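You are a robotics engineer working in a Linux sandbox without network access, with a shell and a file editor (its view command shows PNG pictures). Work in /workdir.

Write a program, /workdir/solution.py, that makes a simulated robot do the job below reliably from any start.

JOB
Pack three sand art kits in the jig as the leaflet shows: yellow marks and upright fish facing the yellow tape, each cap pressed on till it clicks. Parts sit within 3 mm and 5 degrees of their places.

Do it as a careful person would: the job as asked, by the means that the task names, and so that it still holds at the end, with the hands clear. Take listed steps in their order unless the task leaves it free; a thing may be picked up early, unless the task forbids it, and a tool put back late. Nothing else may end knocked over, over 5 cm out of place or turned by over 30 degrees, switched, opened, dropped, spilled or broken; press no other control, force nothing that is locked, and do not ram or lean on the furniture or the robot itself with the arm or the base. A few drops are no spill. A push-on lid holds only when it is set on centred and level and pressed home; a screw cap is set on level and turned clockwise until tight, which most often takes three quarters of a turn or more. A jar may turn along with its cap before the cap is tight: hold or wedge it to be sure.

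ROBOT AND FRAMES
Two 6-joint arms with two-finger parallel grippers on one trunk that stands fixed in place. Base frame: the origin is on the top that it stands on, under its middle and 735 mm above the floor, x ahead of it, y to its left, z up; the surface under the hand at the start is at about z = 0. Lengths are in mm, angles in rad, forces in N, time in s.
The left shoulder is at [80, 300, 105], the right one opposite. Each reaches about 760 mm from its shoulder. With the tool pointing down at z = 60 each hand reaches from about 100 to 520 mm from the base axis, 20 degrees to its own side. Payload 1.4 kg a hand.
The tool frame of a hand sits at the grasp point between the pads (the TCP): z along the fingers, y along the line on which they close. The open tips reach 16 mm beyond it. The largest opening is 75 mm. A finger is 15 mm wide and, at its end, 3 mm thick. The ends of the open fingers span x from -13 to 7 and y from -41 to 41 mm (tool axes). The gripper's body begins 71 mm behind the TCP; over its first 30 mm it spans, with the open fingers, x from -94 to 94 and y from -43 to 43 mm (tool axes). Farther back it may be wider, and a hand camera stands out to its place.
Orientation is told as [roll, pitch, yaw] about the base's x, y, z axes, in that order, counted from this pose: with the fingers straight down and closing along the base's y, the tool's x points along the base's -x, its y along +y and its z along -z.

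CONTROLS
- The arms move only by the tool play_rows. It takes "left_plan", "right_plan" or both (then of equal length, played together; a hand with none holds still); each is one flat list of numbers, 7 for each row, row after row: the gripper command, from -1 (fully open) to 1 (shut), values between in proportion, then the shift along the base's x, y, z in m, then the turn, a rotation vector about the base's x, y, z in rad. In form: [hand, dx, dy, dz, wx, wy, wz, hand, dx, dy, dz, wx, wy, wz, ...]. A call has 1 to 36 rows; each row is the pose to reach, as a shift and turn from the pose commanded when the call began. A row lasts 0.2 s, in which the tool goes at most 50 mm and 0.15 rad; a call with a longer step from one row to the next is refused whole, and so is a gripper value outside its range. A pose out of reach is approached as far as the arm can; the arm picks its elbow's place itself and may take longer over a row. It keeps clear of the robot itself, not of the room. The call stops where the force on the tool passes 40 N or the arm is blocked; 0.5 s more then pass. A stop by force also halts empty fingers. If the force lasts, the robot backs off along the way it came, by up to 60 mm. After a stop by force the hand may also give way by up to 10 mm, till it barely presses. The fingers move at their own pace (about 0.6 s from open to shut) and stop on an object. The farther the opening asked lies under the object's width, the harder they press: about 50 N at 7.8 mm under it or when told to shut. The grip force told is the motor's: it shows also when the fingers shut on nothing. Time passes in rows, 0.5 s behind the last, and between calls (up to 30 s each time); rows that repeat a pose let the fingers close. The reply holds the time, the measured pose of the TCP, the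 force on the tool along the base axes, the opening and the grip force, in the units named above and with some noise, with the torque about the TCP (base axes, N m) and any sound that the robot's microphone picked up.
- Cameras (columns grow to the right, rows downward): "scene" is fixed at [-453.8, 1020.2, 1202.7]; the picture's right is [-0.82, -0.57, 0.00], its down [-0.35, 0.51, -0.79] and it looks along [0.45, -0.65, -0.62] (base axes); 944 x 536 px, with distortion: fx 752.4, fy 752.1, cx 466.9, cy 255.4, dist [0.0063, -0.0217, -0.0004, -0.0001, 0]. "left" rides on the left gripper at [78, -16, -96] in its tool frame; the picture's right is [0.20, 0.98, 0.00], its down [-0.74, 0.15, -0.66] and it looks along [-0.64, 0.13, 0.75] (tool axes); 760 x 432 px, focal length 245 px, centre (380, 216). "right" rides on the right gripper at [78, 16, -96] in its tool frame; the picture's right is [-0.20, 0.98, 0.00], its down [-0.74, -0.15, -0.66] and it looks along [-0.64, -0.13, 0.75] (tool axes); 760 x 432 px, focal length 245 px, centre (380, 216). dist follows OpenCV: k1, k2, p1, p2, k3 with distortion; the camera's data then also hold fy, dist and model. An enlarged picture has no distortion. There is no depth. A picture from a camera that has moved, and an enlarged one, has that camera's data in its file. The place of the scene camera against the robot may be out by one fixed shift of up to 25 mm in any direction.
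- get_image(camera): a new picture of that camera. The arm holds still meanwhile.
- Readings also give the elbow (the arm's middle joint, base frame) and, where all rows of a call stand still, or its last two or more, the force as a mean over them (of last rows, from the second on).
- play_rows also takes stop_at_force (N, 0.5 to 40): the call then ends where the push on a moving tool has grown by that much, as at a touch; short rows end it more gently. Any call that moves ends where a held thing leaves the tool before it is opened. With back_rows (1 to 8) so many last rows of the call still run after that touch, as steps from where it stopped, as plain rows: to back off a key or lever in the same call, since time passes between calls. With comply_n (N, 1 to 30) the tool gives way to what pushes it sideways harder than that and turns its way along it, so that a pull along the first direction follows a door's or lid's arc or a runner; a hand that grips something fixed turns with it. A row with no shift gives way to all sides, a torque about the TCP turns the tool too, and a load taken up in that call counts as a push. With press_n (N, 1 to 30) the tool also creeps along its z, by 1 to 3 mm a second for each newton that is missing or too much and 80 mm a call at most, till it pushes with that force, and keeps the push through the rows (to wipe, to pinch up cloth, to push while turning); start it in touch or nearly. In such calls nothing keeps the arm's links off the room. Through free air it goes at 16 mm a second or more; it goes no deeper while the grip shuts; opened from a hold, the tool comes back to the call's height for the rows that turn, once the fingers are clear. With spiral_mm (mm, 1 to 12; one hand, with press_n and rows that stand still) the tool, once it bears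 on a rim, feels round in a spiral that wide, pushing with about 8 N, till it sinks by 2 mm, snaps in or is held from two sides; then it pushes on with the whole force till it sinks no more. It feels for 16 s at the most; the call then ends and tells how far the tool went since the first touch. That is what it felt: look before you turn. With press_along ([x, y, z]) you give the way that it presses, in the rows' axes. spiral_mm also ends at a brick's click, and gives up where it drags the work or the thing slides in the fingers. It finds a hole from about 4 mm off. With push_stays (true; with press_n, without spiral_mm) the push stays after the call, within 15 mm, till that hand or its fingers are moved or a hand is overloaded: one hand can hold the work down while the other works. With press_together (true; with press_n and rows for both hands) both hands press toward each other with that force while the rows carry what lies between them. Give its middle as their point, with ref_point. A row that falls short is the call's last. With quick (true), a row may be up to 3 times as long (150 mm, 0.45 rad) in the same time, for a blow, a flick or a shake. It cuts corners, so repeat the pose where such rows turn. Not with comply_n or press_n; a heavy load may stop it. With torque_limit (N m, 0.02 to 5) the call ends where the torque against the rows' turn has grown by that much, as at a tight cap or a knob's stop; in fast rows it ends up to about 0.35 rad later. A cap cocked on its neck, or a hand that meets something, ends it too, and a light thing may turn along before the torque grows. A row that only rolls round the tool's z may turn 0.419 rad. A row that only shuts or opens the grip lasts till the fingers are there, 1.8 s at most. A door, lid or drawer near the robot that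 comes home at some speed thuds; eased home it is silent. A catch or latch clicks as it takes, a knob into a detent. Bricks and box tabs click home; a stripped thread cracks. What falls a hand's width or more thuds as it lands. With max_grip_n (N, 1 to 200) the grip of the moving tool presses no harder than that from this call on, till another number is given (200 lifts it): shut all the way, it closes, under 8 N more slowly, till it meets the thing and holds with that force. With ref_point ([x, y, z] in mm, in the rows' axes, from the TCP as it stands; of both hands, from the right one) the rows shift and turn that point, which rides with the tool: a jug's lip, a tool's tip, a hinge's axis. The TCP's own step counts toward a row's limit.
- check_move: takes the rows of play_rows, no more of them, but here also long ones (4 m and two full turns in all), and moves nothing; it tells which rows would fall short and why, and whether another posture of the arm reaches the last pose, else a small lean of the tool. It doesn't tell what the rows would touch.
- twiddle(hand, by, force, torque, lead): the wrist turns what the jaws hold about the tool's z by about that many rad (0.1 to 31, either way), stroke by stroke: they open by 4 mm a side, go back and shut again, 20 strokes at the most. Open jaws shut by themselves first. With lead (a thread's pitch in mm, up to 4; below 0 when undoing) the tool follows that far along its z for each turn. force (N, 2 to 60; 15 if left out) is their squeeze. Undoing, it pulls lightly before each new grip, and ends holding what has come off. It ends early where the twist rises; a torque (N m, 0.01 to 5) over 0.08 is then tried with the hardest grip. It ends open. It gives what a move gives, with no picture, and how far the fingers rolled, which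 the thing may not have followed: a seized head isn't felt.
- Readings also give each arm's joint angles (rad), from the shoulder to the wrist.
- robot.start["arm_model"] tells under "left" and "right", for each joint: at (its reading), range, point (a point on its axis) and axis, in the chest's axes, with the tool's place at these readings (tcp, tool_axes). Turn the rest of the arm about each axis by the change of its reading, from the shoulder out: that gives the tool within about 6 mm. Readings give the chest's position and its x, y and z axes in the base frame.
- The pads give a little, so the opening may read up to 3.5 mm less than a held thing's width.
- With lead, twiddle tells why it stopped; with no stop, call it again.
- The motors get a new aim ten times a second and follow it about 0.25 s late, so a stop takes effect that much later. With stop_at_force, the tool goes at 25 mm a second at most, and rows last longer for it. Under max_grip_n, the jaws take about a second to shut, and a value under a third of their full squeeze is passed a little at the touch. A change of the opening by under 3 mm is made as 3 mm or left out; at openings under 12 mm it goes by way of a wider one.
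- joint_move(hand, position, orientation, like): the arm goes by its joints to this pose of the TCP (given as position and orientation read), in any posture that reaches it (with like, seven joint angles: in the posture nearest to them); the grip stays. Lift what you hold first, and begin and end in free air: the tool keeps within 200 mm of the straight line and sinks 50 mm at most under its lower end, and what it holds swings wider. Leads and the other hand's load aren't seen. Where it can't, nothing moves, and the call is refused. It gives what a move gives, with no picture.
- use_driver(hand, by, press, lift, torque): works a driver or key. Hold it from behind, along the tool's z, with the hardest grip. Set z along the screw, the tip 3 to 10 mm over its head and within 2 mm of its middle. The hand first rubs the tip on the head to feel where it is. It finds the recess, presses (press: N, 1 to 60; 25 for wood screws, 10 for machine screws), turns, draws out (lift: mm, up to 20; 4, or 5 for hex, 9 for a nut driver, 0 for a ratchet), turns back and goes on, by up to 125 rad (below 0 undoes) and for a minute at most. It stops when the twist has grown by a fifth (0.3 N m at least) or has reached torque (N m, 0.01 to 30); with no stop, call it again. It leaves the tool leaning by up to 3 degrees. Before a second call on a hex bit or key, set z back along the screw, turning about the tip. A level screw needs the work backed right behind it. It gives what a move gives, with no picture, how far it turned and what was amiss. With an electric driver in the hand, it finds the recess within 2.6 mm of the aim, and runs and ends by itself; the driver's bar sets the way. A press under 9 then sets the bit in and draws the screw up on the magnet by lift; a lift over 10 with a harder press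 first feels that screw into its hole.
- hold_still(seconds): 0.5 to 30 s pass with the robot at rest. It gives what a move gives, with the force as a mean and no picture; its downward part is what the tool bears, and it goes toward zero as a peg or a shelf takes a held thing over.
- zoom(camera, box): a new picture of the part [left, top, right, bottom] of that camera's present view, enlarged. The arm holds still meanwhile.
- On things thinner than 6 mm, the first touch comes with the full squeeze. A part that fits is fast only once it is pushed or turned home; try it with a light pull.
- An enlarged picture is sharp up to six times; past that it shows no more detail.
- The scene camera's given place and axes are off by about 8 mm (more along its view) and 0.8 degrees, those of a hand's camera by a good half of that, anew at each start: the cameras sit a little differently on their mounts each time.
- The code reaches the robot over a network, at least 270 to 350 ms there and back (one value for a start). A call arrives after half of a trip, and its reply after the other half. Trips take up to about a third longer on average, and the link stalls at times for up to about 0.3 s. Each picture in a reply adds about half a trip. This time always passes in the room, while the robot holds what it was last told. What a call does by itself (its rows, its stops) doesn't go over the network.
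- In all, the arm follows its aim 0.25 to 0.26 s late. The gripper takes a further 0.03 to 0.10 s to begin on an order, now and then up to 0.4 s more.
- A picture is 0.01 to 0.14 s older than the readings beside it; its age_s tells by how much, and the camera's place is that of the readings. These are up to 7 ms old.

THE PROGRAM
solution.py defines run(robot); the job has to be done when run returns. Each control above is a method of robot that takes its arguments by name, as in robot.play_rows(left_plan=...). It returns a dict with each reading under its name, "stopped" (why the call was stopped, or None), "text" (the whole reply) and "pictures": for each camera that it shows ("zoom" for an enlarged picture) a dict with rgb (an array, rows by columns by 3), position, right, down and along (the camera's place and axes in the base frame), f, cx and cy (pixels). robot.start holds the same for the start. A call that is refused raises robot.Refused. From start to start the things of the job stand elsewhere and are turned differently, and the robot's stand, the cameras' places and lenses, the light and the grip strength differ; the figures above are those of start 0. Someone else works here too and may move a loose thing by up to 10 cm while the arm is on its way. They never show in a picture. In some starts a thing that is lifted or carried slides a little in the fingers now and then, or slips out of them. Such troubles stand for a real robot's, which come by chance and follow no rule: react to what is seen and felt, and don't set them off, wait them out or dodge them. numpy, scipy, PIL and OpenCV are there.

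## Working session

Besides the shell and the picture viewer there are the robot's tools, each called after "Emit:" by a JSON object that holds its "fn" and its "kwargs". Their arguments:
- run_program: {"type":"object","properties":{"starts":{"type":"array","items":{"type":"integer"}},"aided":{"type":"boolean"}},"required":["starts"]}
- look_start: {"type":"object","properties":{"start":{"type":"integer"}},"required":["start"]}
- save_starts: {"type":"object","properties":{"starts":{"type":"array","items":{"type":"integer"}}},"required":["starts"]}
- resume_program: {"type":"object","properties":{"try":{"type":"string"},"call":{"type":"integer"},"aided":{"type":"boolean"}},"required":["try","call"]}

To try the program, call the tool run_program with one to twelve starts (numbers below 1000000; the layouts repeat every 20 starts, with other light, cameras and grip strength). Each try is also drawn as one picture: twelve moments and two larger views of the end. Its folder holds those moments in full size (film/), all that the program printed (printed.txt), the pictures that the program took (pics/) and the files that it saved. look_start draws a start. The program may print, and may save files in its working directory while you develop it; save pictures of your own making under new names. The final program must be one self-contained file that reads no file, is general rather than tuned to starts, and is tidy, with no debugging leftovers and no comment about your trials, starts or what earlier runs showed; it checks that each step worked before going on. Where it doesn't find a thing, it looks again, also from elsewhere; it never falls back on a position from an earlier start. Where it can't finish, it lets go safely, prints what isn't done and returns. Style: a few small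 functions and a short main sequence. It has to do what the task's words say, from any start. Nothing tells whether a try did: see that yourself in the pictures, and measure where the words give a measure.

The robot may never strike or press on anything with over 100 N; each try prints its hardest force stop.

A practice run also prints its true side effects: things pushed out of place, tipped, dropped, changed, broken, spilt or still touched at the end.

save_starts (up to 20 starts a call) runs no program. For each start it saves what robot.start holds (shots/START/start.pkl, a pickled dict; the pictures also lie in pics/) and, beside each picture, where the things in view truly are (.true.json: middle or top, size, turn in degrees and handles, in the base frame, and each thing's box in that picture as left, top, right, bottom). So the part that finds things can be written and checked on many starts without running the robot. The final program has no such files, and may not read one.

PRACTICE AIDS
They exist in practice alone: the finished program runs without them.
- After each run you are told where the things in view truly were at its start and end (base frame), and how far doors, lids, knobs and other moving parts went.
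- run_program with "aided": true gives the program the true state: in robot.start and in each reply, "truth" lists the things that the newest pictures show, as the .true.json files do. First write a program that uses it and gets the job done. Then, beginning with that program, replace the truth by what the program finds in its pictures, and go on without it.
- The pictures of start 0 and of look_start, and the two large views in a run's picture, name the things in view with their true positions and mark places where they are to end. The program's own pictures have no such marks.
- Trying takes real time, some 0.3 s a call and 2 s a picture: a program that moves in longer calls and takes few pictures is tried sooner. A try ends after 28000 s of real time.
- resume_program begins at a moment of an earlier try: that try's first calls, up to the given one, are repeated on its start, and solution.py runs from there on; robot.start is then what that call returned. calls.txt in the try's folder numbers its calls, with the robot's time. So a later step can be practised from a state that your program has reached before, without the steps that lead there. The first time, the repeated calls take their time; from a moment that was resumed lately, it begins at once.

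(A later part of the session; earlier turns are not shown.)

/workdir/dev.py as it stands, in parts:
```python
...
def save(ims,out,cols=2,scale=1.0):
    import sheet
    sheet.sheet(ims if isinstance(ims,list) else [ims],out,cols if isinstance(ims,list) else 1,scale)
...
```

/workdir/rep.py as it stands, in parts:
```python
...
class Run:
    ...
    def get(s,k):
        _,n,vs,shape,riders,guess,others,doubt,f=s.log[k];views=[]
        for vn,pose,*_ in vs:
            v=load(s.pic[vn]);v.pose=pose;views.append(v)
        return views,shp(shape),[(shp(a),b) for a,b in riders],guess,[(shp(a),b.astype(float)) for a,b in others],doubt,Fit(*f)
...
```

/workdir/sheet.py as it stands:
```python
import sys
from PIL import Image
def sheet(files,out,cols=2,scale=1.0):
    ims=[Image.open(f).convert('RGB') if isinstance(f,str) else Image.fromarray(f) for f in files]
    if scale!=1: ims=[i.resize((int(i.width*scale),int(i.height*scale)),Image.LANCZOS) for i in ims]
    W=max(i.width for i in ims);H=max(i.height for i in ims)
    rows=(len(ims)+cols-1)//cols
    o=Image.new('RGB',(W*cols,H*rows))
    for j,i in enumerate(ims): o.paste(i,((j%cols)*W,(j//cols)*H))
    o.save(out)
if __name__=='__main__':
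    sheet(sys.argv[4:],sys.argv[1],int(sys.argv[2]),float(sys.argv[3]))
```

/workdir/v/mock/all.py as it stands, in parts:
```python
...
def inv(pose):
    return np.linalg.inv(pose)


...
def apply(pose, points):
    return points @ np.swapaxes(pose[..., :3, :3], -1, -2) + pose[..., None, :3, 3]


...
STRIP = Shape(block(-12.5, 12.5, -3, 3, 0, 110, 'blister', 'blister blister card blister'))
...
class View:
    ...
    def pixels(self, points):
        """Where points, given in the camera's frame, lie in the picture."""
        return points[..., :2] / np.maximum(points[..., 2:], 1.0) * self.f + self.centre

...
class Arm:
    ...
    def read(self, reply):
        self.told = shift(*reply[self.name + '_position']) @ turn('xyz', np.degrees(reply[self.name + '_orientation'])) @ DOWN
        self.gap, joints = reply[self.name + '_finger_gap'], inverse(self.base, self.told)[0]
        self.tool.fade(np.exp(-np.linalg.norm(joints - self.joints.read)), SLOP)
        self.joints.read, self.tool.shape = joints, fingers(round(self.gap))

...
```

```bash
cd /workdir && grep -E "find|fit|get_image" runs/010_start4/log.txt | cut -c1-170 | head -50; echo; grep -E "find|>>|!!|ARM|TEXT" runs/010_start10/log.txt | cut -c1-170; python sheet.py v/a.png 3 0.8 $(ls runs/010_start4/pics/*.png | grep -v /000)
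```

```text
#6 get_image {'camera': 'right'}
    fit[6] fingers merit 0.69 n 165 step [-0.77 -2.21  5.39  0.29 -0.01 -0.14] sd [4.03 4.05 4.02 0.3  0.3  0.3 ]
    find JIG True [(0.83, 11), (0.83, 7), (0.68, 9), (0.68, 8)] [262.91 -89.91   0.  ] -33.2 [0. 0. 1.]
    find RACK False [(0.47, 26), (0.33, 17), (0.22, 22), (0.17, 21)] [    0.     0. -2000.] 0.0 [0. 0. 1.]
    find TRAY True [(0.65, 32), (0.65, 28), (0.63, 35), (0.45, 34)] [306.27 185.77   0.  ] -91.5 [0. 0. 1.]
    find LEAFLET False [(0.53, 37), (0.52, 42), (0.32, 44), (0.29, 40)] [    0.     0. -2000.] 0.0 [0. 0. 1.]
#9 get_image {'camera': 'left'}
    fit[50] TRAY merit 0.42 n 300 step [ -8.41 -16.75  -7.07  -2.09   1.38   1.7 ] sd [22.52 32.29 14.64  3.58  2.85  3.75]
    fit[51] fingers merit 0.77 n 171 step [-0.01  2.56  2.01  0.09  0.04 -0.01] sd [3.89 3.98 3.79 0.3  0.3  0.3 ]
    find RACK False [(0.12, 53), (0.1, 52), (0.09, 56), (0.09, 55)] [    0.     0. -2000.] 0.0 [0. 0. 1.]
    find LEAFLET False [(0.5, 62), (0.19, 63), (0.16, 68), (0.11, 71)] [    0.     0. -2000.] 0.0 [0. 0. 1.]
#12 get_image {'camera': 'right'}
    fit[75] JIG merit 0.64 n 300 step [-3.86 22.52  8.33  1.6  -0.92 -0.58] sd [5.85 8.71 4.03 0.79 0.78 0.82]
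    fit[76] fingers merit 0.85 n 165 step [ 0.01 -0.03  0.12  0.07 -0.01 -0.06] sd [0.42 0.33 0.77 0.23 0.27 0.27]
    find RACK True [(0.83, 84), (0.7, 83), (0.7, 77), (0.22, 81)] [ 303.7  -441.24    0.  ] 0.7 [0. 0. 1.]
    find LEAFLET False [(0.58, 91), (0.58, 87), (0.53, 93), (0.4, 88)] [    0.     0. -2000.] 0.0 [0. 0. 1.]
#15 get_image {'camera': 'left'}
    fit[100] fingers merit 0.72 n 174 step [ 0.01 -0.    0.05  0.07  0.04  0.04] sd [0.4  0.32 0.72 0.23 0.27 0.27]
    find LEAFLET False [(0.29, 105), (0.26, 106), (0.24, 107), (0.23, 102)] [    0.     0. -2000.] 0.0 [0. 0. 1.]
#18 get_image {'camera': 'right'}
    fit[114] JIG merit 0.80 n 300 step [-2.5   1.82  1.06  0.04  0.33  0.02] sd [3.29 3.53 2.71 0.67 0.69 0.65]
    fit[115] RACK merit 0.18 n 300 step [-3.89  1.83  1.05 -0.17  0.03 -0.23] sd [3.86 2.37 2.37 0.34 0.39 0.78]
    fit[116] fingers merit 0.86 n 164 step [ 0.   -0.02  0.03  0.04 -0.01 -0.04] sd [0.3  0.24 0.53 0.2  0.25 0.26]
    find LEAFLET False [(0.53, 119), (0.53, 118), (0.51, 121), (0.26, 123)] [    0.     0. -2000.] 0.0 [0. 0. 1.]
#21 get_image {'camera': 'left'}
    fit[130] TRAY merit 0.49 n 300 step [-4.21 -2.24 -0.11 -0.55 -0.27 -0.05] sd [6.44 5.5  3.89 0.91 0.93 0.81]
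    fit[131] fingers merit 0.77 n 139 step [-0.    0.02  0.01  0.05  0.02  0.04] sd [0.29 0.24 0.51 0.2  0.24 0.26]
    find LEAFLET False [(0.58, 132), (0.38, 139), (0.28, 135), (0.27, 137)] [    0.     0. -2000.] 0.0 [0. 0. 1.]
#25 get_image {'camera': 'right'}
    fit[146] JIG merit 0.00 n 2 step [-3.45 -1.67  0.38 -0.18  0.58  0.12] sd [6.2  4.78 3.77 0.86 1.18 0.63]
    fit[147] RACK merit 0.04 n 300 step [-1.74  0.68 -0.87  0.26  0.28 -0.01] sd [6.84 4.15 3.43 0.77 1.25 0.96]
    fit[148] fingers merit 0.83 n 165 step [-0.01  0.02  0.02  0.01 -0.01 -0.04] sd [0.25 0.21 0.43 0.19 0.23 0.25]
    find LEAFLET False [(0.42, 154), (0.41, 152), (0.32, 158), (0.27, 150)] [    0.     0. -2000.] 0.0 [0. 0. 1.]
#29 get_image {'camera': 'left'}
    fit[163] TRAY merit 0.67 n 300 step [-2.72  0.32 -1.61 -0.1   0.62 -0.18] sd [3.93 4.82 2.4  0.82 0.7  0.69]
    fit[164] fingers merit 0.76 n 177 step [ 0.01  0.01 -0.01  0.04  0.02  0.05] sd [0.25 0.21 0.44 0.18 0.22 0.25]
    find LEAFLET False [(0.81, 170), (0.59, 165), (0.27, 171), (0.27, 168)] [    0.     0. -2000.] 0.0 [0. 0. 1.]
#33 get_image {'camera': 'right'}
    fit[179] JIG merit 0.73 n 300 step [ 4.1   7.18  9.5   0.85 -1.43 -0.13] sd [5.33 4.68 3.29 1.4  0.77 0.65]
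    fit[180] TRAY merit 0.58 n 300 step [ 2.92  0.47 -1.56 -0.53 -0.17 -0.41] sd [2.7  3.26 4.17 0.56 0.71 0.58]
    fit[181] fingers merit 0.79 n 161 step [ 0.01  0.01  0.    0.   -0.01 -0.03] sd [0.22 0.18 0.37 0.16 0.19 0.24]
    find LEAFLET False [(0.51, 186), (0.23, 190), (0.21, 182), (0.17, 191)] [    0.     0. -2000.] 0.0 [0. 0. 1.]
#37 get_image {'camera': 'left'}
    fit[196] fingers merit 0.62 n 172 step [-0.01  0.02  0.09  0.02  0.    0.03] sd [0.22 0.18 0.37 0.17 0.21 0.24]
    find LEAFLET False [(0.32, 198), (0.25, 197), (0.24, 199), (0.18, 200)] [    0.     0. -2000.] 0.0 [0. 0. 1.]

>> survey 
    find JIG False [(0.72, 7), (0.57, 10), (0.19, 11), (0.13, 15)] [    0.     0. -2000.] 0.0 [0. 0. 1.]
    find RACK False [(0.46, 21), (0.26, 23), (0.16, 20), (0.15, 26)] [    0.     0. -2000.] 0.0 [0. 0. 1.]
    find TRAY False [(0.35, 35), (0.35, 27), (0.23, 30), (0.13, 32)] [    0.     0. -2000.] 0.0 [0. 0. 1.]
    find LEAFLET False [(0.22, 45), (0.17, 43), (0.13, 46), (0.13, 44)] [    0.     0. -2000.] 0.0 [0. 0. 1.]
    find JIG False [(0.44, 53), (0.43, 52), (0.37, 61), (0.33, 58)] [    0.     0. -2000.] 0.0 [0. 0. 1.]
    find RACK False [(0.13, 66), (0.13, 64), (0.11, 69), (0.08, 71)] [    0.     0. -2000.] 0.0 [0. 0. 1.]
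    find TRAY False [(0.35, 74), (0.32, 81), (0.14, 78), (0.14, 76)] [    0.     0. -2000.] 0.0 [0. 0. 1.]
    find LEAFLET False [(0.53, 82), (0.49, 86), (0.25, 88), (0.24, 90)] [    0.     0. -2000.] 0.0 [0. 0. 1.]
    find JIG True [(0.73, 97), (0.62, 98), (0.51, 102), (0.44, 106)] [ 274.29 -119.44    0.  ] -91.3 [0. 0. 1.]
    find RACK True [(0.69, 110), (0.61, 113), (0.18, 114), (0.16, 116)] [ 281.07 -423.83    0.  ] -91.7 [0. 0. 1.]
    find TRAY False [(0.4, 126), (0.35, 124), (0.34, 119), (0.22, 125)] [    0.     0. -2000.] 0.0 [0. 0. 1.]
    find LEAFLET False [(0.58, 128), (0.39, 135), (0.34, 134), (0.34, 127)] [    0.     0. -2000.] 0.0 [0. 0. 1.]
    find TRAY True [(0.79, 144), (0.59, 143), (0.47, 145), (0.46, 151)] [287.77 183.73   0.  ] -88.2 [0. 0. 1.]
    find LEAFLET False [(0.53, 161), (0.41, 152), (0.39, 158), (0.2, 157)] [    0.     0. -2000.] 0.0 [0. 0. 1.]
    find LEAFLET False [(0.3, 177), (0.13, 176), (0.1, 168), (0.09, 175)] [    0.     0. -2000.] 0.0 [0. 0. 1.]
    find LEAFLET False [(0.59, 183), (0.45, 191), (0.29, 184), (0.17, 188)] [    0.     0. -2000.] 0.0 [0. 0. 1.]
    find LEAFLET False [(0.25, 203), (0.23, 199), (0.13, 207), (0.13, 202)] [    0.     0. -2000.] 0.0 [0. 0. 1.]
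    find LEAFLET False [(0.34, 218), (0.25, 219), (0.24, 224), (0.22, 217)] [    0.     0. -2000.] 0.0 [0. 0. 1.]
    find LEAFLET True [(0.66, 240), (0.66, 231), (0.39, 236), (0.37, 232)] [ 452.13 -103.39    0.  ] -86.0 [ 0.   -0.5   0.87]
    find CAP True [(0.71, 249), (0.66, 251), (0.61, 252), (0.6, 250)] [355.51 258.81   8.23] -89.1 [-0.01 -0.01  1.  ]
    find CAP True [(0.71, 259), (0.65, 262), (0.6, 260), (0.58, 261)] [276.78 256.5   11.61] -89.4 [0.01 0.04 1.  ]
    find CAP False [(0.8, 271), (0.72, 269), (0.65, 272), (0.57, 270)] [    0.     0. -2000.] 0.0 [0. 0. 1.]
>> take  left case CASE[356. 140.  11.] 31 
>> put  left case  
>> take  right case CASE[196. 139.  11.] 83 
!! SETBACK a case is not where it was
>> take  left case CASE[197. 139.  11.] 19 
>> put  left case  
>> take  right case CASE[277. 140.  11.] 84 
>> put  right case  
>> take  right board BOARD[ 283. -373.   12.] 232 
>> put  right board  
>> take  right board BOARD[ 363. -372.   12.] 233 
>> put  right board  
>> take  left board BOARD[ 203. -374.   12.] 21 
>> put  left board  
>> take  right strip STRIP[ 364. -455.   12.] 109 
>> put  right strip  
>> take  right strip STRIP[ 203. -457.   12.] 5 
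>> put  right strip  
!! SETBACK a strip would not go in
>> put  right strip  
!! SETBACK a strip would not go in
>> put  right strip  
!! SETBACK a strip would not go in
    say('>>',name,*[getattr(x,'name',None) or (nm(x.shape)+str(x.world()[:3,3].round()) if isinstance(x,Thing) else x if isinstance(x,(int,np.integer)) else '') for x in 
ARM left [-0.11  0.76 -0.11  4.42  2.52  4.24] [-3.14 -3.43 -1.94] [ 78.71 -23.42 -99.24]
ARM right [ 0.34  0.45 -0.55  4.11  0.28 -1.41] [ 1.05  0.89 -3.96] [ 84.18  17.25 -96.3 ]
```

View /workdir/v/a.png

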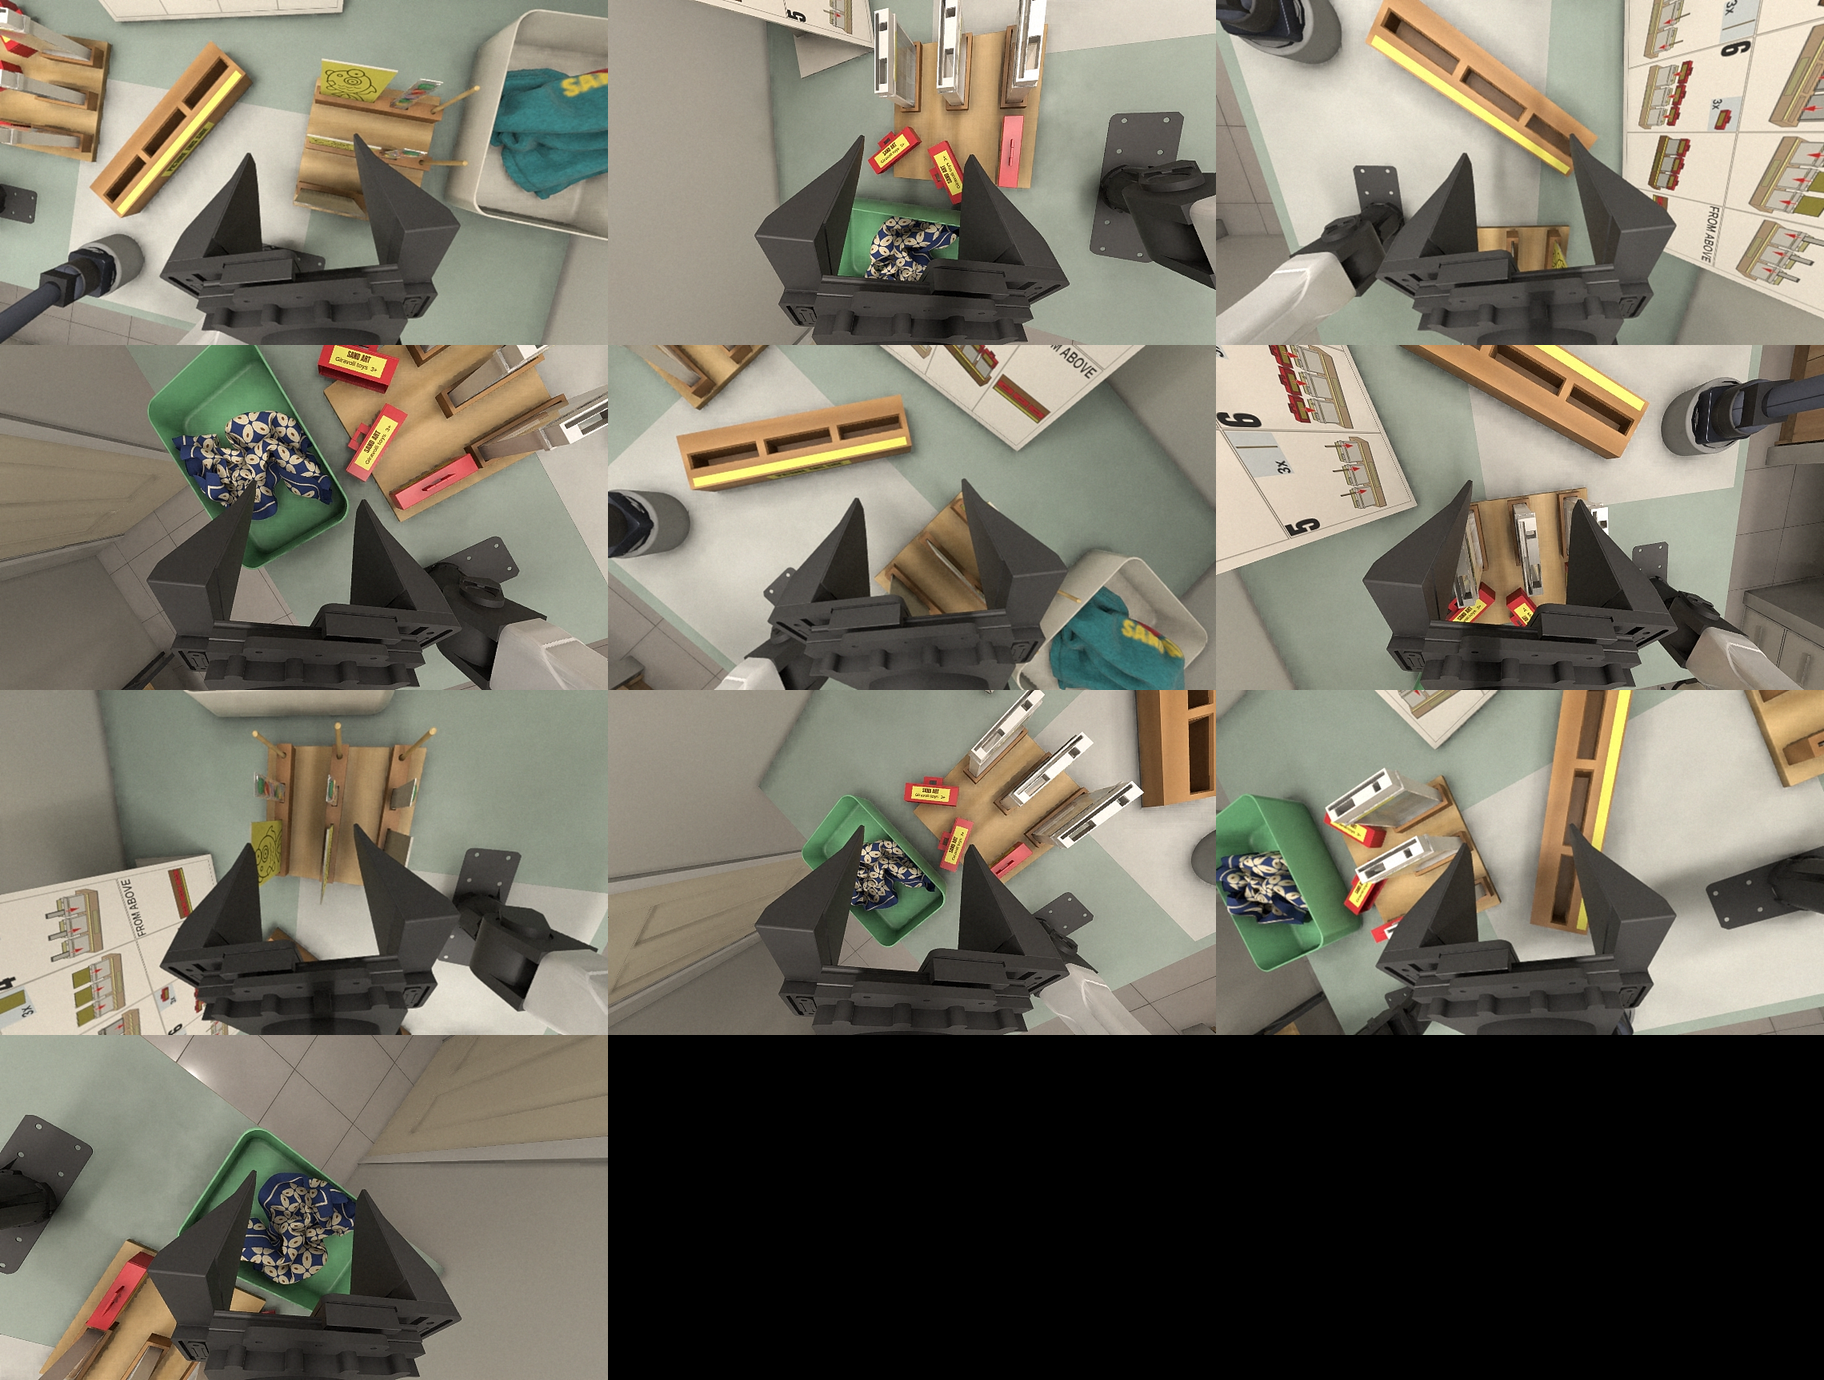

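```bash
cd /workdir && cat > lg.py <<'E'
import sys,glob,re
d=glob.glob(f'/workdir/runs/{sys.argv[1]}*')[0];L=open(d+'/log.txt').read().split('\n')
if len(sys.argv)==2:
    n='';out=''
    for l in L:
        if l.startswith('#'): n=l.split()[0]
        if l.startswith(('>>','!!','   TEXT','Trace')): out+=f'{n} {" ".join(l.split()[1:])[:110]} | ' if l[0]!='!' else f'{n} !!{l[10:130]} | '
    print(out)
else:
    a,b=int(sys.argv[2]),int(sys.argv[3]);n=0
    for l in L:
        if l.startswith('#'): n=int(l.split()[0][1:])
        if a<=n<=b:
            l=re.sub(r' +',' ',l).replace('[ ','[').replace(' ]',']')
            l=re.sub(r'(\.\d)\d+',r'\1',l) if not 'merit' in l else re.sub(r'(\.\d)\d+(?=[ \]])',r'\1',l.split(' step ')[1]).join([l.split(' step ')[0]+' ',''])
            l=re.sub(r" t=\d+|{'camera.*|left |right |in seat frame.*",'',l)
            print(l[:230])
E
python lg.py 010_start10; python lg.py 010_start10 60 105
```

```text
 survey | #60 take left case CASE[356. 140. 11.] 31 | #74 put left case | #92 take right case CASE[196. 139. 11.] 83 | #99 !! a case is not where it was | #101 take left case CASE[197. 139. 11.] 19 | #115 put left case | #133 take right case CASE[277. 140. 11.] 84 | #147 put right case | #163 take right board BOARD[ 283. -373. 12.] 232 | #176 put right board | #192 take right board BOARD[ 363. -372. 12.] 233 | #205 put right board | #223 take left board BOARD[ 203. -374. 12.] 21 | #237 put left board | #255 take right strip STRIP[ 364. -455. 12.] 109 | #269 put right strip | #285 take right strip STRIP[ 203. -457. 12.] 5 | #299 put right strip | #339 !! a strip would not go in | #339 put right strip | #379 !! a strip would not go in | #379 put right strip | #419 !! a strip would not go in | #419 (most recent call last): | 
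#60 rows=15 d=[-246.4 -406.4 11.8] p=[55.9 -551.3 187.6] f=[0.6 0.9 -0.3] gap=75.0 
>> take case CASE[356. 140. 11.] 31 
#61 rows=1 d=[0. 0. 0.] p=[61.4 553.7 196.6] f=[-0.7 0.6 0.1] gap=51.0 {'max_grip_n': 200} 
#62 rows=14 d=[257.8 -106.7 -4.1] p=[316.1 446.2 188.] f=[-1.5 -0.4 -1.1] gap=51.0 
#63 rows=13 d=[49.4 -308.4 -19.8] p=[367.9 136.8 168.8] f=[-1.6 1.4 -2.] gap=51.0 
#64 get_image 
 fit[320] JIG merit 0.66 n 232 [0.4 -1.1 0.7 -0.1 -0.1 -0.1] sd [2.5 3.4 3.0 0.5 0.5 0.6]
 fit[321] TRAY merit 0.48 n 300 [0.5 -0.3 -0.4 -0. 0. -0.0] sd [1.5 1.8 1.5 0.4 0.3 0.4]
#65 zoom 
 fit[323] CASE merit 0.43 n 300 [-0.1 0.3 -0.7 -0.5 -0.0 0.2] sd [0.9 0.8 0.7 0.5 0.3 0.8]
#66 rows=2 d=[2.1 -2.0 -22.0] p=[369.8 134.4 150.2] f=[1. -0.8 0.2] gap=51.0 
#67 zoom 
 fit[326] CASE merit 0.35 n 300 [-0.7 0.9 -0.4 -0.1 -0.0 0.2] sd [0.8 0.8 0.6 0.3 0.3 0.3]
#68 rows=3 d=[1.4 -3.6 -38.4] p=[371.3 132.8 111.] f=[2. -0.9 1.] gap=51.0 
#69 zoom 
 fit[329] CASE merit 0.39 n 300 [0.1 -0.6 -0.5 -0.1 -0.0 0.0] sd [1.1 1.1 0.8 0.3 0.3 0.3]
#70 rows=1 d=[-0.4 -2.8 -5.5] p=[370.1 129.8 106.4] f=[1.3 -0.8 1.] gap=51.0 
#71 rows=1 d=[0.7 -0.3 -4.8] p=[370.2 128.7 101.5] f=[-1.4 0.6 0.4] gap=51.0 
#72 rows=1 d=[0. 0. 0.] p=[370.6 129.2 99.4] f=[-2.3 0.5 -0.2] gap=21.6 {'max_grip_n': 40} 
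#73 rows=4 d=[-0.3 0.2 31.] p=[370.3 128.3 128.8] f=[-1.7 0.7 -1.5] gap=21.6 
#74 rows=2 d=[-0.2 1.2 16.7] p=[369.8 129.4 146.] f=[-4.4 2.2 -1.9] gap=21.6 
>> put case 
#75 rows=5 d=[-113.0 -144.0 21.0] p=[260. -12.5 165.] f=[1.6 -1.5 1.6] gap=21.6 
#76 get_image 
 fit[337] JIG merit 0.79 n 300 [1.7 0.6 1.5 0.0 -0.5 0.1] sd [2.1 2.3 1.7 0.5 0.5 0.5]
 fit[338] JIG merit 0.79 n 300 [0.0 -0.0 0.4 -0.0 -0.1 0.] sd [0.4 0.5 1.0 0.4 0.3 0.2]
 fit[339] CASE merit 0.33 n 300 [-0.6 -0.0 0.5 -0.0 -0.0 0.0] sd [4.8 1.1 1.9 0.7 2.9 0.7]
#77 rows=3 d=[-1.8 -4.4 -17.0] p=[256.6 -17.4 148.5] f=[1.2 -1.6 -0.6] gap=21.6 
#78 zoom 
 fit[342] JIG merit 0.77 n 300 [0.6 -0.4 1.2 -0.1 -0.2 -0.0] sd [0.9 1.1 1.1 0.4 0.3 0.3]
 fit[343] CASE merit 0.36 n 300 [0.0 -0.0 -0.1 -0.0 -0.0 -0.0] sd [0.5 0.6 0.4 0.3 0.3 0.3]
#79 rows=1 d=[1.8 -0.0 -6.7] p=[256.3 -16.9 141.1] f=[0.5 -2.6 -0.3] gap=21.6 
#80 zoom 
 fit[346] JIG merit 0.80 n 300 [-0.2 0.5 0.4 -0.0 -0.2 0.1] sd [0.6 0.7 0.8 0.3 0.2 0.2]
 fit[347] CASE merit 0.37 n 300 [0.0 0.0 -0.0 -0.0 -0. -0.0] sd [0.2 0.3 0.3 0.1 0.1 0.2]
#81 rows=1 d=[2.7 -0.2 -3.0] p=[258.4 -18.6 139.1] f=[0.3 0. -1.4] gap=21.6 
#82 zoom 
 fit[350] JIG merit 0.79 n 300 [-0.7 1.2 -0.2 -0.0 -0.0 0.1] sd [0.5 0.5 0.6 0.3 0.2 0.2]
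 fit[351] CASE merit 0.38 n 300 [0.0 -0.0 -0.0 -0.0 -0.0 -0.0] sd [0.2 0.2 0.2 0.1 0.1 0.1]
#83 rows=2 d=[1.5 1.7 -4.1] p=[260.5 -17.1 137.4] f=[-0.3 -0.6 -0.2] gap=21.6 
 lag -3 [0.3 -0.8 2.3] 
#84 rows=2 d=[-0.3 -0.0 -5.4] p=[260.5 -17.3 132.7] f=[-0.2 -0.9 0.2] gap=21.6 
 lag 0 [0.2 -0.6 0.6] 
#85 rows=4 d=[1.3 -2.4 -12.0] p=[260.8 -19.5 120.6] f=[0.1 -0.1 -0.4] gap=21.6 
 lag 11 [-1.0 0.2 -0.0] 
#86 rows=3 d=[2.6 -2.7 -11.4] p=[263.5 -21.6 107.8] f=[-1.7 1.9 -1.6] gap=21.6 
 lag 22 [-0.2 0.7 -1.3]
#87 rows=2 d=[0.2 -1.2 -6.2] p=[263.2 -22.6 102.] f=[0.1 1. 0.8] gap=21.6 
 lag 29.5 [-1.0 0.7 0.6]
#88 rows=1 d=[0. 0. 0.] p=[263.4 -22.5 102.] f=[-0.3 0.6 0.1] gap=50.6 {'max_grip_n': 200} 
#89 rows=4 d=[-0.8 6.3 44.5] p=[263. -19.9 140.9] f=[-0.3 1.3 -1.3] gap=50.6 
#90 get_image 
 fit[360] JIG merit 0.61 n 300 [0.2 -0.7 -0.8 -0.1 0.1 -0.0] sd [1.3 1.5 1.2 0.4 0.3 0.4]
 fit[361] RACK merit 0.70 n 123 [-0.5 0.0 -0.9 -0.1 0.1 0.0] sd [1.3 2.2 1.4 0.3 0.2 0.4]
 fit[362] CASE merit 0.52 n 300 [-0.2 0.0 0.3 -0.2 -0.2 -0.1] sd [0.6 0.7 0.7 1.0 0.4 0.6]
#91 rows=14 d=[99.5 416.5 48.5] p=[367.9 394.5 192.2] f=[1.9 -0.3 1.8] gap=50.6 
#92 rows=13 d=[-300.6 157.8 2.2] p=[62.9 557.3 197.1] f=[1.3 1.9 2.7] gap=50.6 
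>> take case CASE[196. 139. 11.] 83 
#93 rows=1 d=[0. 0. 0.] p=[54.8 -550.8 187.3] f=[0.9 0.1 -0.3] gap=51.0 {'max_grip_n': 200} 
#94 rows=14 d=[355.9 208.0 20.8] p=[407.2 -347.4 211.5] f=[-3.7 0.1 -2.1] gap=51.0 
#95 rows=14 d=[-207.6 458.5 -31.8] p=[196.6 114.6 180.4] f=[2.1 2.7 1.7] gap=51.0 
#96 get_image 
 fit[369] TRAY merit 0.63 n 300 [-3.5 -0.2 4.0 -0.2 0.7 -0.1] sd [2.9 3.4 2.4 0.5 0.5 0.6]
#97 zoom 
 fit[371] CASE merit 0.36 n 300 [0.0 0.1 0.7 -0.3 0.1 0.0] sd [0.9 0.9 0.9 0.5 0.4 0.8]
#98 rows=2 d=[7.6 8.5 -24.2] p=[206.9 124.1 158.4] f=[1.1 3.4 2.3] gap=51.0 
#99 zoom 
 fit[374] CASE merit 0.14 n 300 [-0.3 1.8 1.6 -0.1 0.1 -0.0] sd [1.0 0.9 0.7 0.3 0.3 0.3]
!! SETBACK a case is not where it was
#100 rows=14 d=[210.1 -464.6 40.8] p=[421.2 -338.6 193.8] f=[2.4 -0.6 1.9] gap=51.0 
#101 rows=14 d=[-365.8 -210.4 -12.3] p=[51.1 -549.6 184.3] f=[0. -1.6 2.5] gap=51.0 
>> take case CASE[197. 139. 11.] 19 
#102 rows=1 d=[0. 0. 0.] p=[62.2 557.1 196.6] f=[-0.1 0.8 -1.] gap=50.6 {'max_grip_n': 200} 
#103 rows=14 d=[207.7 -176.7 -11.3] p=[271.6 381.3 186.] f=[0.3 -0.7 -0.2] gap=50.6 
#104 rows=13 d=[-64.2 -219.3 -8.1] p=[209.7 161.4 176.7] f=[0.9 0.1 -0.2] gap=50.6 
#105 get_image 
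 fit[381] JIG merit 0.66 n 300 [1.0 -0.7 -0.1 -0.0 0.0 -0.1] sd [2.4 3.5 3.1 0.5 0.5 0.5]
 fit[382] TRAY merit 0.65 n 300 [0.7 -0.7 -0.5 -0.5 -0.0 0.0] sd [1.5 1.8 1.4 0.4 0.2 0.3]
```

```bash
cd /workdir && python lg.py 010_start10 299 322 | grep -v JIG; python rep.py 010_start10 323 326 374 339 347 362 $(python lg.py 010_start10 300 308 | grep -oP 'fit\[\K\d+(?=\] (STRIP|CASE))' | head -6)
```

```text
#299 rows=2 d=[-0.3 0.1 18.5] p=[208.3 -475. 119.8] f=[0.5 0.4 -1.5] gap=4.6 
>> put strip 
#300 rows=8 d=[50.5 258.9 92.9] p=[261.9 -215.1 209.9] f=[-1. -0.7 -1.] gap=4.6 
#301 get_image 
 fit[679] RACK merit 0.68 n 300 [-0.6 0.2 -1.3 -0.2 0.1 0.1] sd [2.5 3.0 2.3 0.5 0.5 0.6]
 fit[680] CASE merit 0.56 n 300 [-0.3 -0.8 -0.1 0.0 -0.0 -0.1] sd [1.4 1.5 1.0 0.4 0.3 0.4]
 fit[681] STRIP merit 0.02 n 123 [0.3 -0.0 0.9 0.3 -1.5 0.4] sd [3.2 0.7 1.9 0.7 2.9 0.7]
#302 rows=3 d=[-0.1 1.6 -17.9] p=[258.9 -214.1 195.2] f=[1.1 0.7 0.9] gap=4.6 
#303 zoom 
 fit[684] CASE merit 0.52 n 300 [-0.3 -0.3 0.0 -0.1 0.1 -0.0] sd [1.1 1.1 1.0 0.4 0.3 0.3]
 fit[685] STRIP merit 0.43 n 233 [7.3 -0.8 1.9 -0.5 -3.3 0.7] sd [3.2 0.7 1.9 0.7 2.9 0.7]
#304 rows=2 d=[4.2 5.6 -11.1] p=[264. -208.3 184.5] f=[-0.9 0.1 0.8] gap=4.6 
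#305 zoom 
 fit[688] CASE merit 0.50 n 300 [-0.1 -0.2 0.4 -0.2 0.0 0.0] sd [1.1 1.0 0.7 0.3 0.3 0.3]
 fit[689] STRIP merit 0.52 n 259 [-0.5 -0. 0.2 0.0 0.3 0.1] sd [0.9 0.3 1.6 0.3 1.2 0.5]
#306 rows=1 d=[0.0 0.2 -4.1] p=[264.1 -207.8 181.8] f=[1.4 -0.3 -0.1] gap=4.6 
#307 zoom 
 fit[692] CASE merit 0.50 n 300 [-0.6 -0.2 0.1 -0.1 -0.0 0.0] sd [0.8 0.6 0.5 0.2 0.3 0.2]
 fit[693] STRIP merit 0.58 n 260 [-0.1 -0.0 -0.0 -0.0 -0.0 -0.1] sd [0.8 0.2 1.5 0.3 1.1 0.4]
#308 rows=2 d=[0.4 0.3 -4.2] p=[264.2 -208.3 178.3] f=[1.6 -0.2 0.7] gap=4.6 
 lag -3 [-0.2 -0.5 0.7] 
#309 rows=1 d=[0.8 1.0 -3.6] p=[265.2 -207.4 174.2] f=[-0.2 -0.4 -0.2] gap=4.6 
 lag 0 [-0.1 -0.1 -0.3] 
#310 rows=3 d=[3.6 2.1 -10.9] p=[269.3 -202.3 173.9] f=[-1.3 -1.9 6.9] gap=4.6 
 lag 11 [2.4 4.0 10.1] 
#311 rows=2 d=[-5.8 -5.6 10.5] p=[265.6 -207. 174.2] f=[0.6 1. -0.6] gap=4.6 
#312 zoom 
 fit[699] CASE merit 0.38 n 300 [0.7 0.3 0.7 0.5 -0.0 -0.0] sd [1.0 0.9 0.7 0.3 0.3 0.2]
 fit[700] STRIP merit 0.55 n 258 [-0.0 -0.1 -0.2 -0.0 0.1 0.0] sd [2.2 0.2 1.7 0.3 2.2 0.3]
#313 rows=1 d=[-2.0 -0.8 7.5] p=[261.6 -210.4 179.7] f=[0.6 -1. 0.] gap=4.6 
#314 zoom 
 fit[703] CASE merit 0.50 n 300 [-0.8 -0.4 -0.9 -0.1 0.2 -0.0] sd [0.8 0.7 0.6 0.2 0.3 0.2]
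 fit[704] STRIP merit 0.51 n 258 [-0. -0.0 0.0 0.0 -0.2 -0.] sd [0.8 0.2 1.5 0.2 1.2 0.3]
#315 rows=2 d=[2.4 2.8 -1.8] p=[263.3 -209.5 180.8] f=[-0.2 0.7 -0.3] gap=4.6 
 lag -3 [-0.6 -2.2 2.9] 
#316 rows=2 d=[1.2 2.1 -5.8] p=[264.8 -207.2 174.3] f=[0.3 0. 0.7] gap=4.6 
 lag 0 [0.3 0.2 -0.6] 
#317 rows=3 d=[3.5 1.8 -10.6] p=[270. -202.5 173.8] f=[-2.3 -2.7 8.] gap=4.6 
 lag 11 [3.3 4.3 9.8] 
#318 rows=2 d=[-7.0 -5.5 10.9] p=[264.4 -207.4 174.7] f=[1.1 -0.9 0.4] gap=4.6 
#319 zoom 
 fit[710] CASE merit 0.43 n 300 [0.1 1.0 1.5 0.3 -0.0 0.2] sd [1.1 1.0 0.7 0.3 0.3 0.3]
 fit[711] STRIP merit 0.59 n 254 [0.0 -0.0 0.0 0.0 -0.0 0.0] sd [2.2 0.1 1.7 0.2 2.2 0.3]
#320 rows=1 d=[-0.5 -0.1 7.8] p=[261.7 -209.2 179.9] f=[0.2 -0.1 -0.4] gap=4.6 
#321 zoom 
 fit[714] CASE merit 0.40 n 300 [-0.0 -0.0 -0.6 -0.0 -0.0 0.0] sd [0.7 0.6 0.5 0.2 0.2 0.2]
 fit[715] STRIP merit 0.58 n 258 [0.1 -0.0 -0.4 0.1 0.2 0.0] sd [0.8 0.1 1.5 0.2 1.1 0.2]
#322 rows=1 d=[2.7 2.7 -0.4] p=[263.5 -207.7 181.6] f=[-0.1 0.6 1.5] gap=4.6 
 lag -3 [-0.6 -1.0 2.1] 
```

View /workdir/v/a.png

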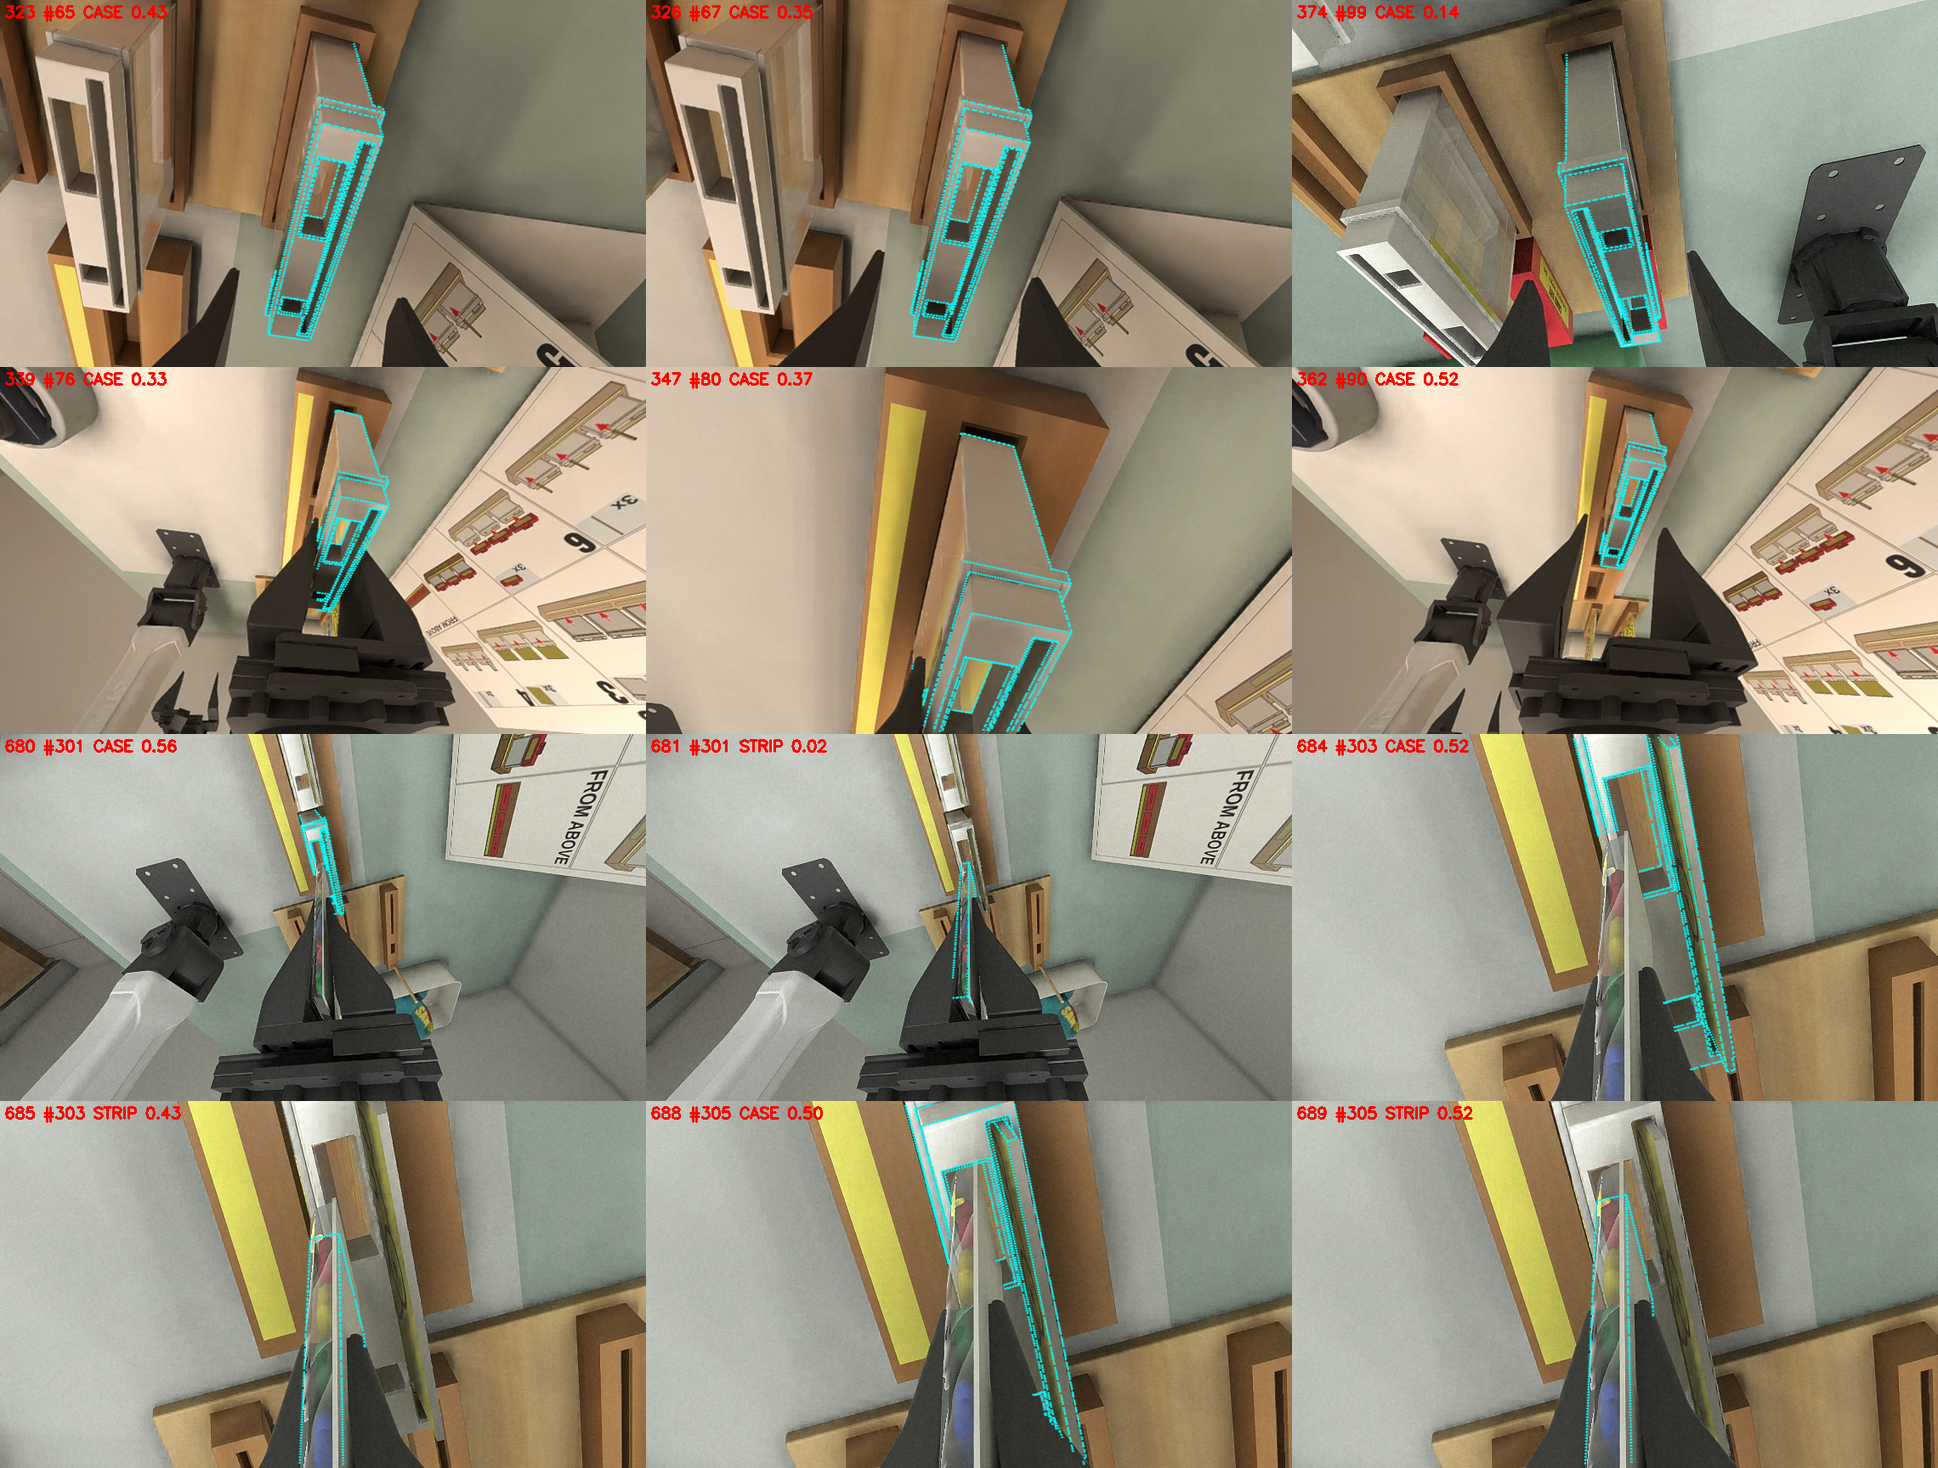

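```bash
cd /workdir && cat > t2.py <<'E'
from rep import *
r=Run('010_start10');ims=[]
def crop(v,P,S=STRIP,z=2):
    px=v.pixels(apply(inv(v.pose)@P,S.marks));c=np.clip((px.min(0)+px.max(0))/2,(110,216),(650,216)).astype(int)
    return cv2.resize(v.rgb[:,c[0]-110:c[0]+110].astype(np.uint8),None,fx=z,fy=z,interpolation=cv2.INTER_CUBIC)
seen=set()
for k,l in enumerate(r.log):
    if l[0]=='fit' and l[3]=='STRIP' and l[1] in (259,261,263,273,277,289,293,305):
        vs,*_,f=r.get(k);ims.append(crop(vs[0],f.pose))
print(len(ims),[l[1] for l in r.log if l[0]=='fit' and l[3]=='STRIP'][:16])
save(ims,'v/a.png',4)
E
python t2.py; python sheet.py v/b.png 2 1 $(ls runs/006_start10/pics/*zoom.png | sed -n '5,7p;12,16p')
```

```text
3 [260, 262, 264, 271, 273, 275, 277, 285, 290, 292, 294, 301, 303, 305, 307, 312]
```

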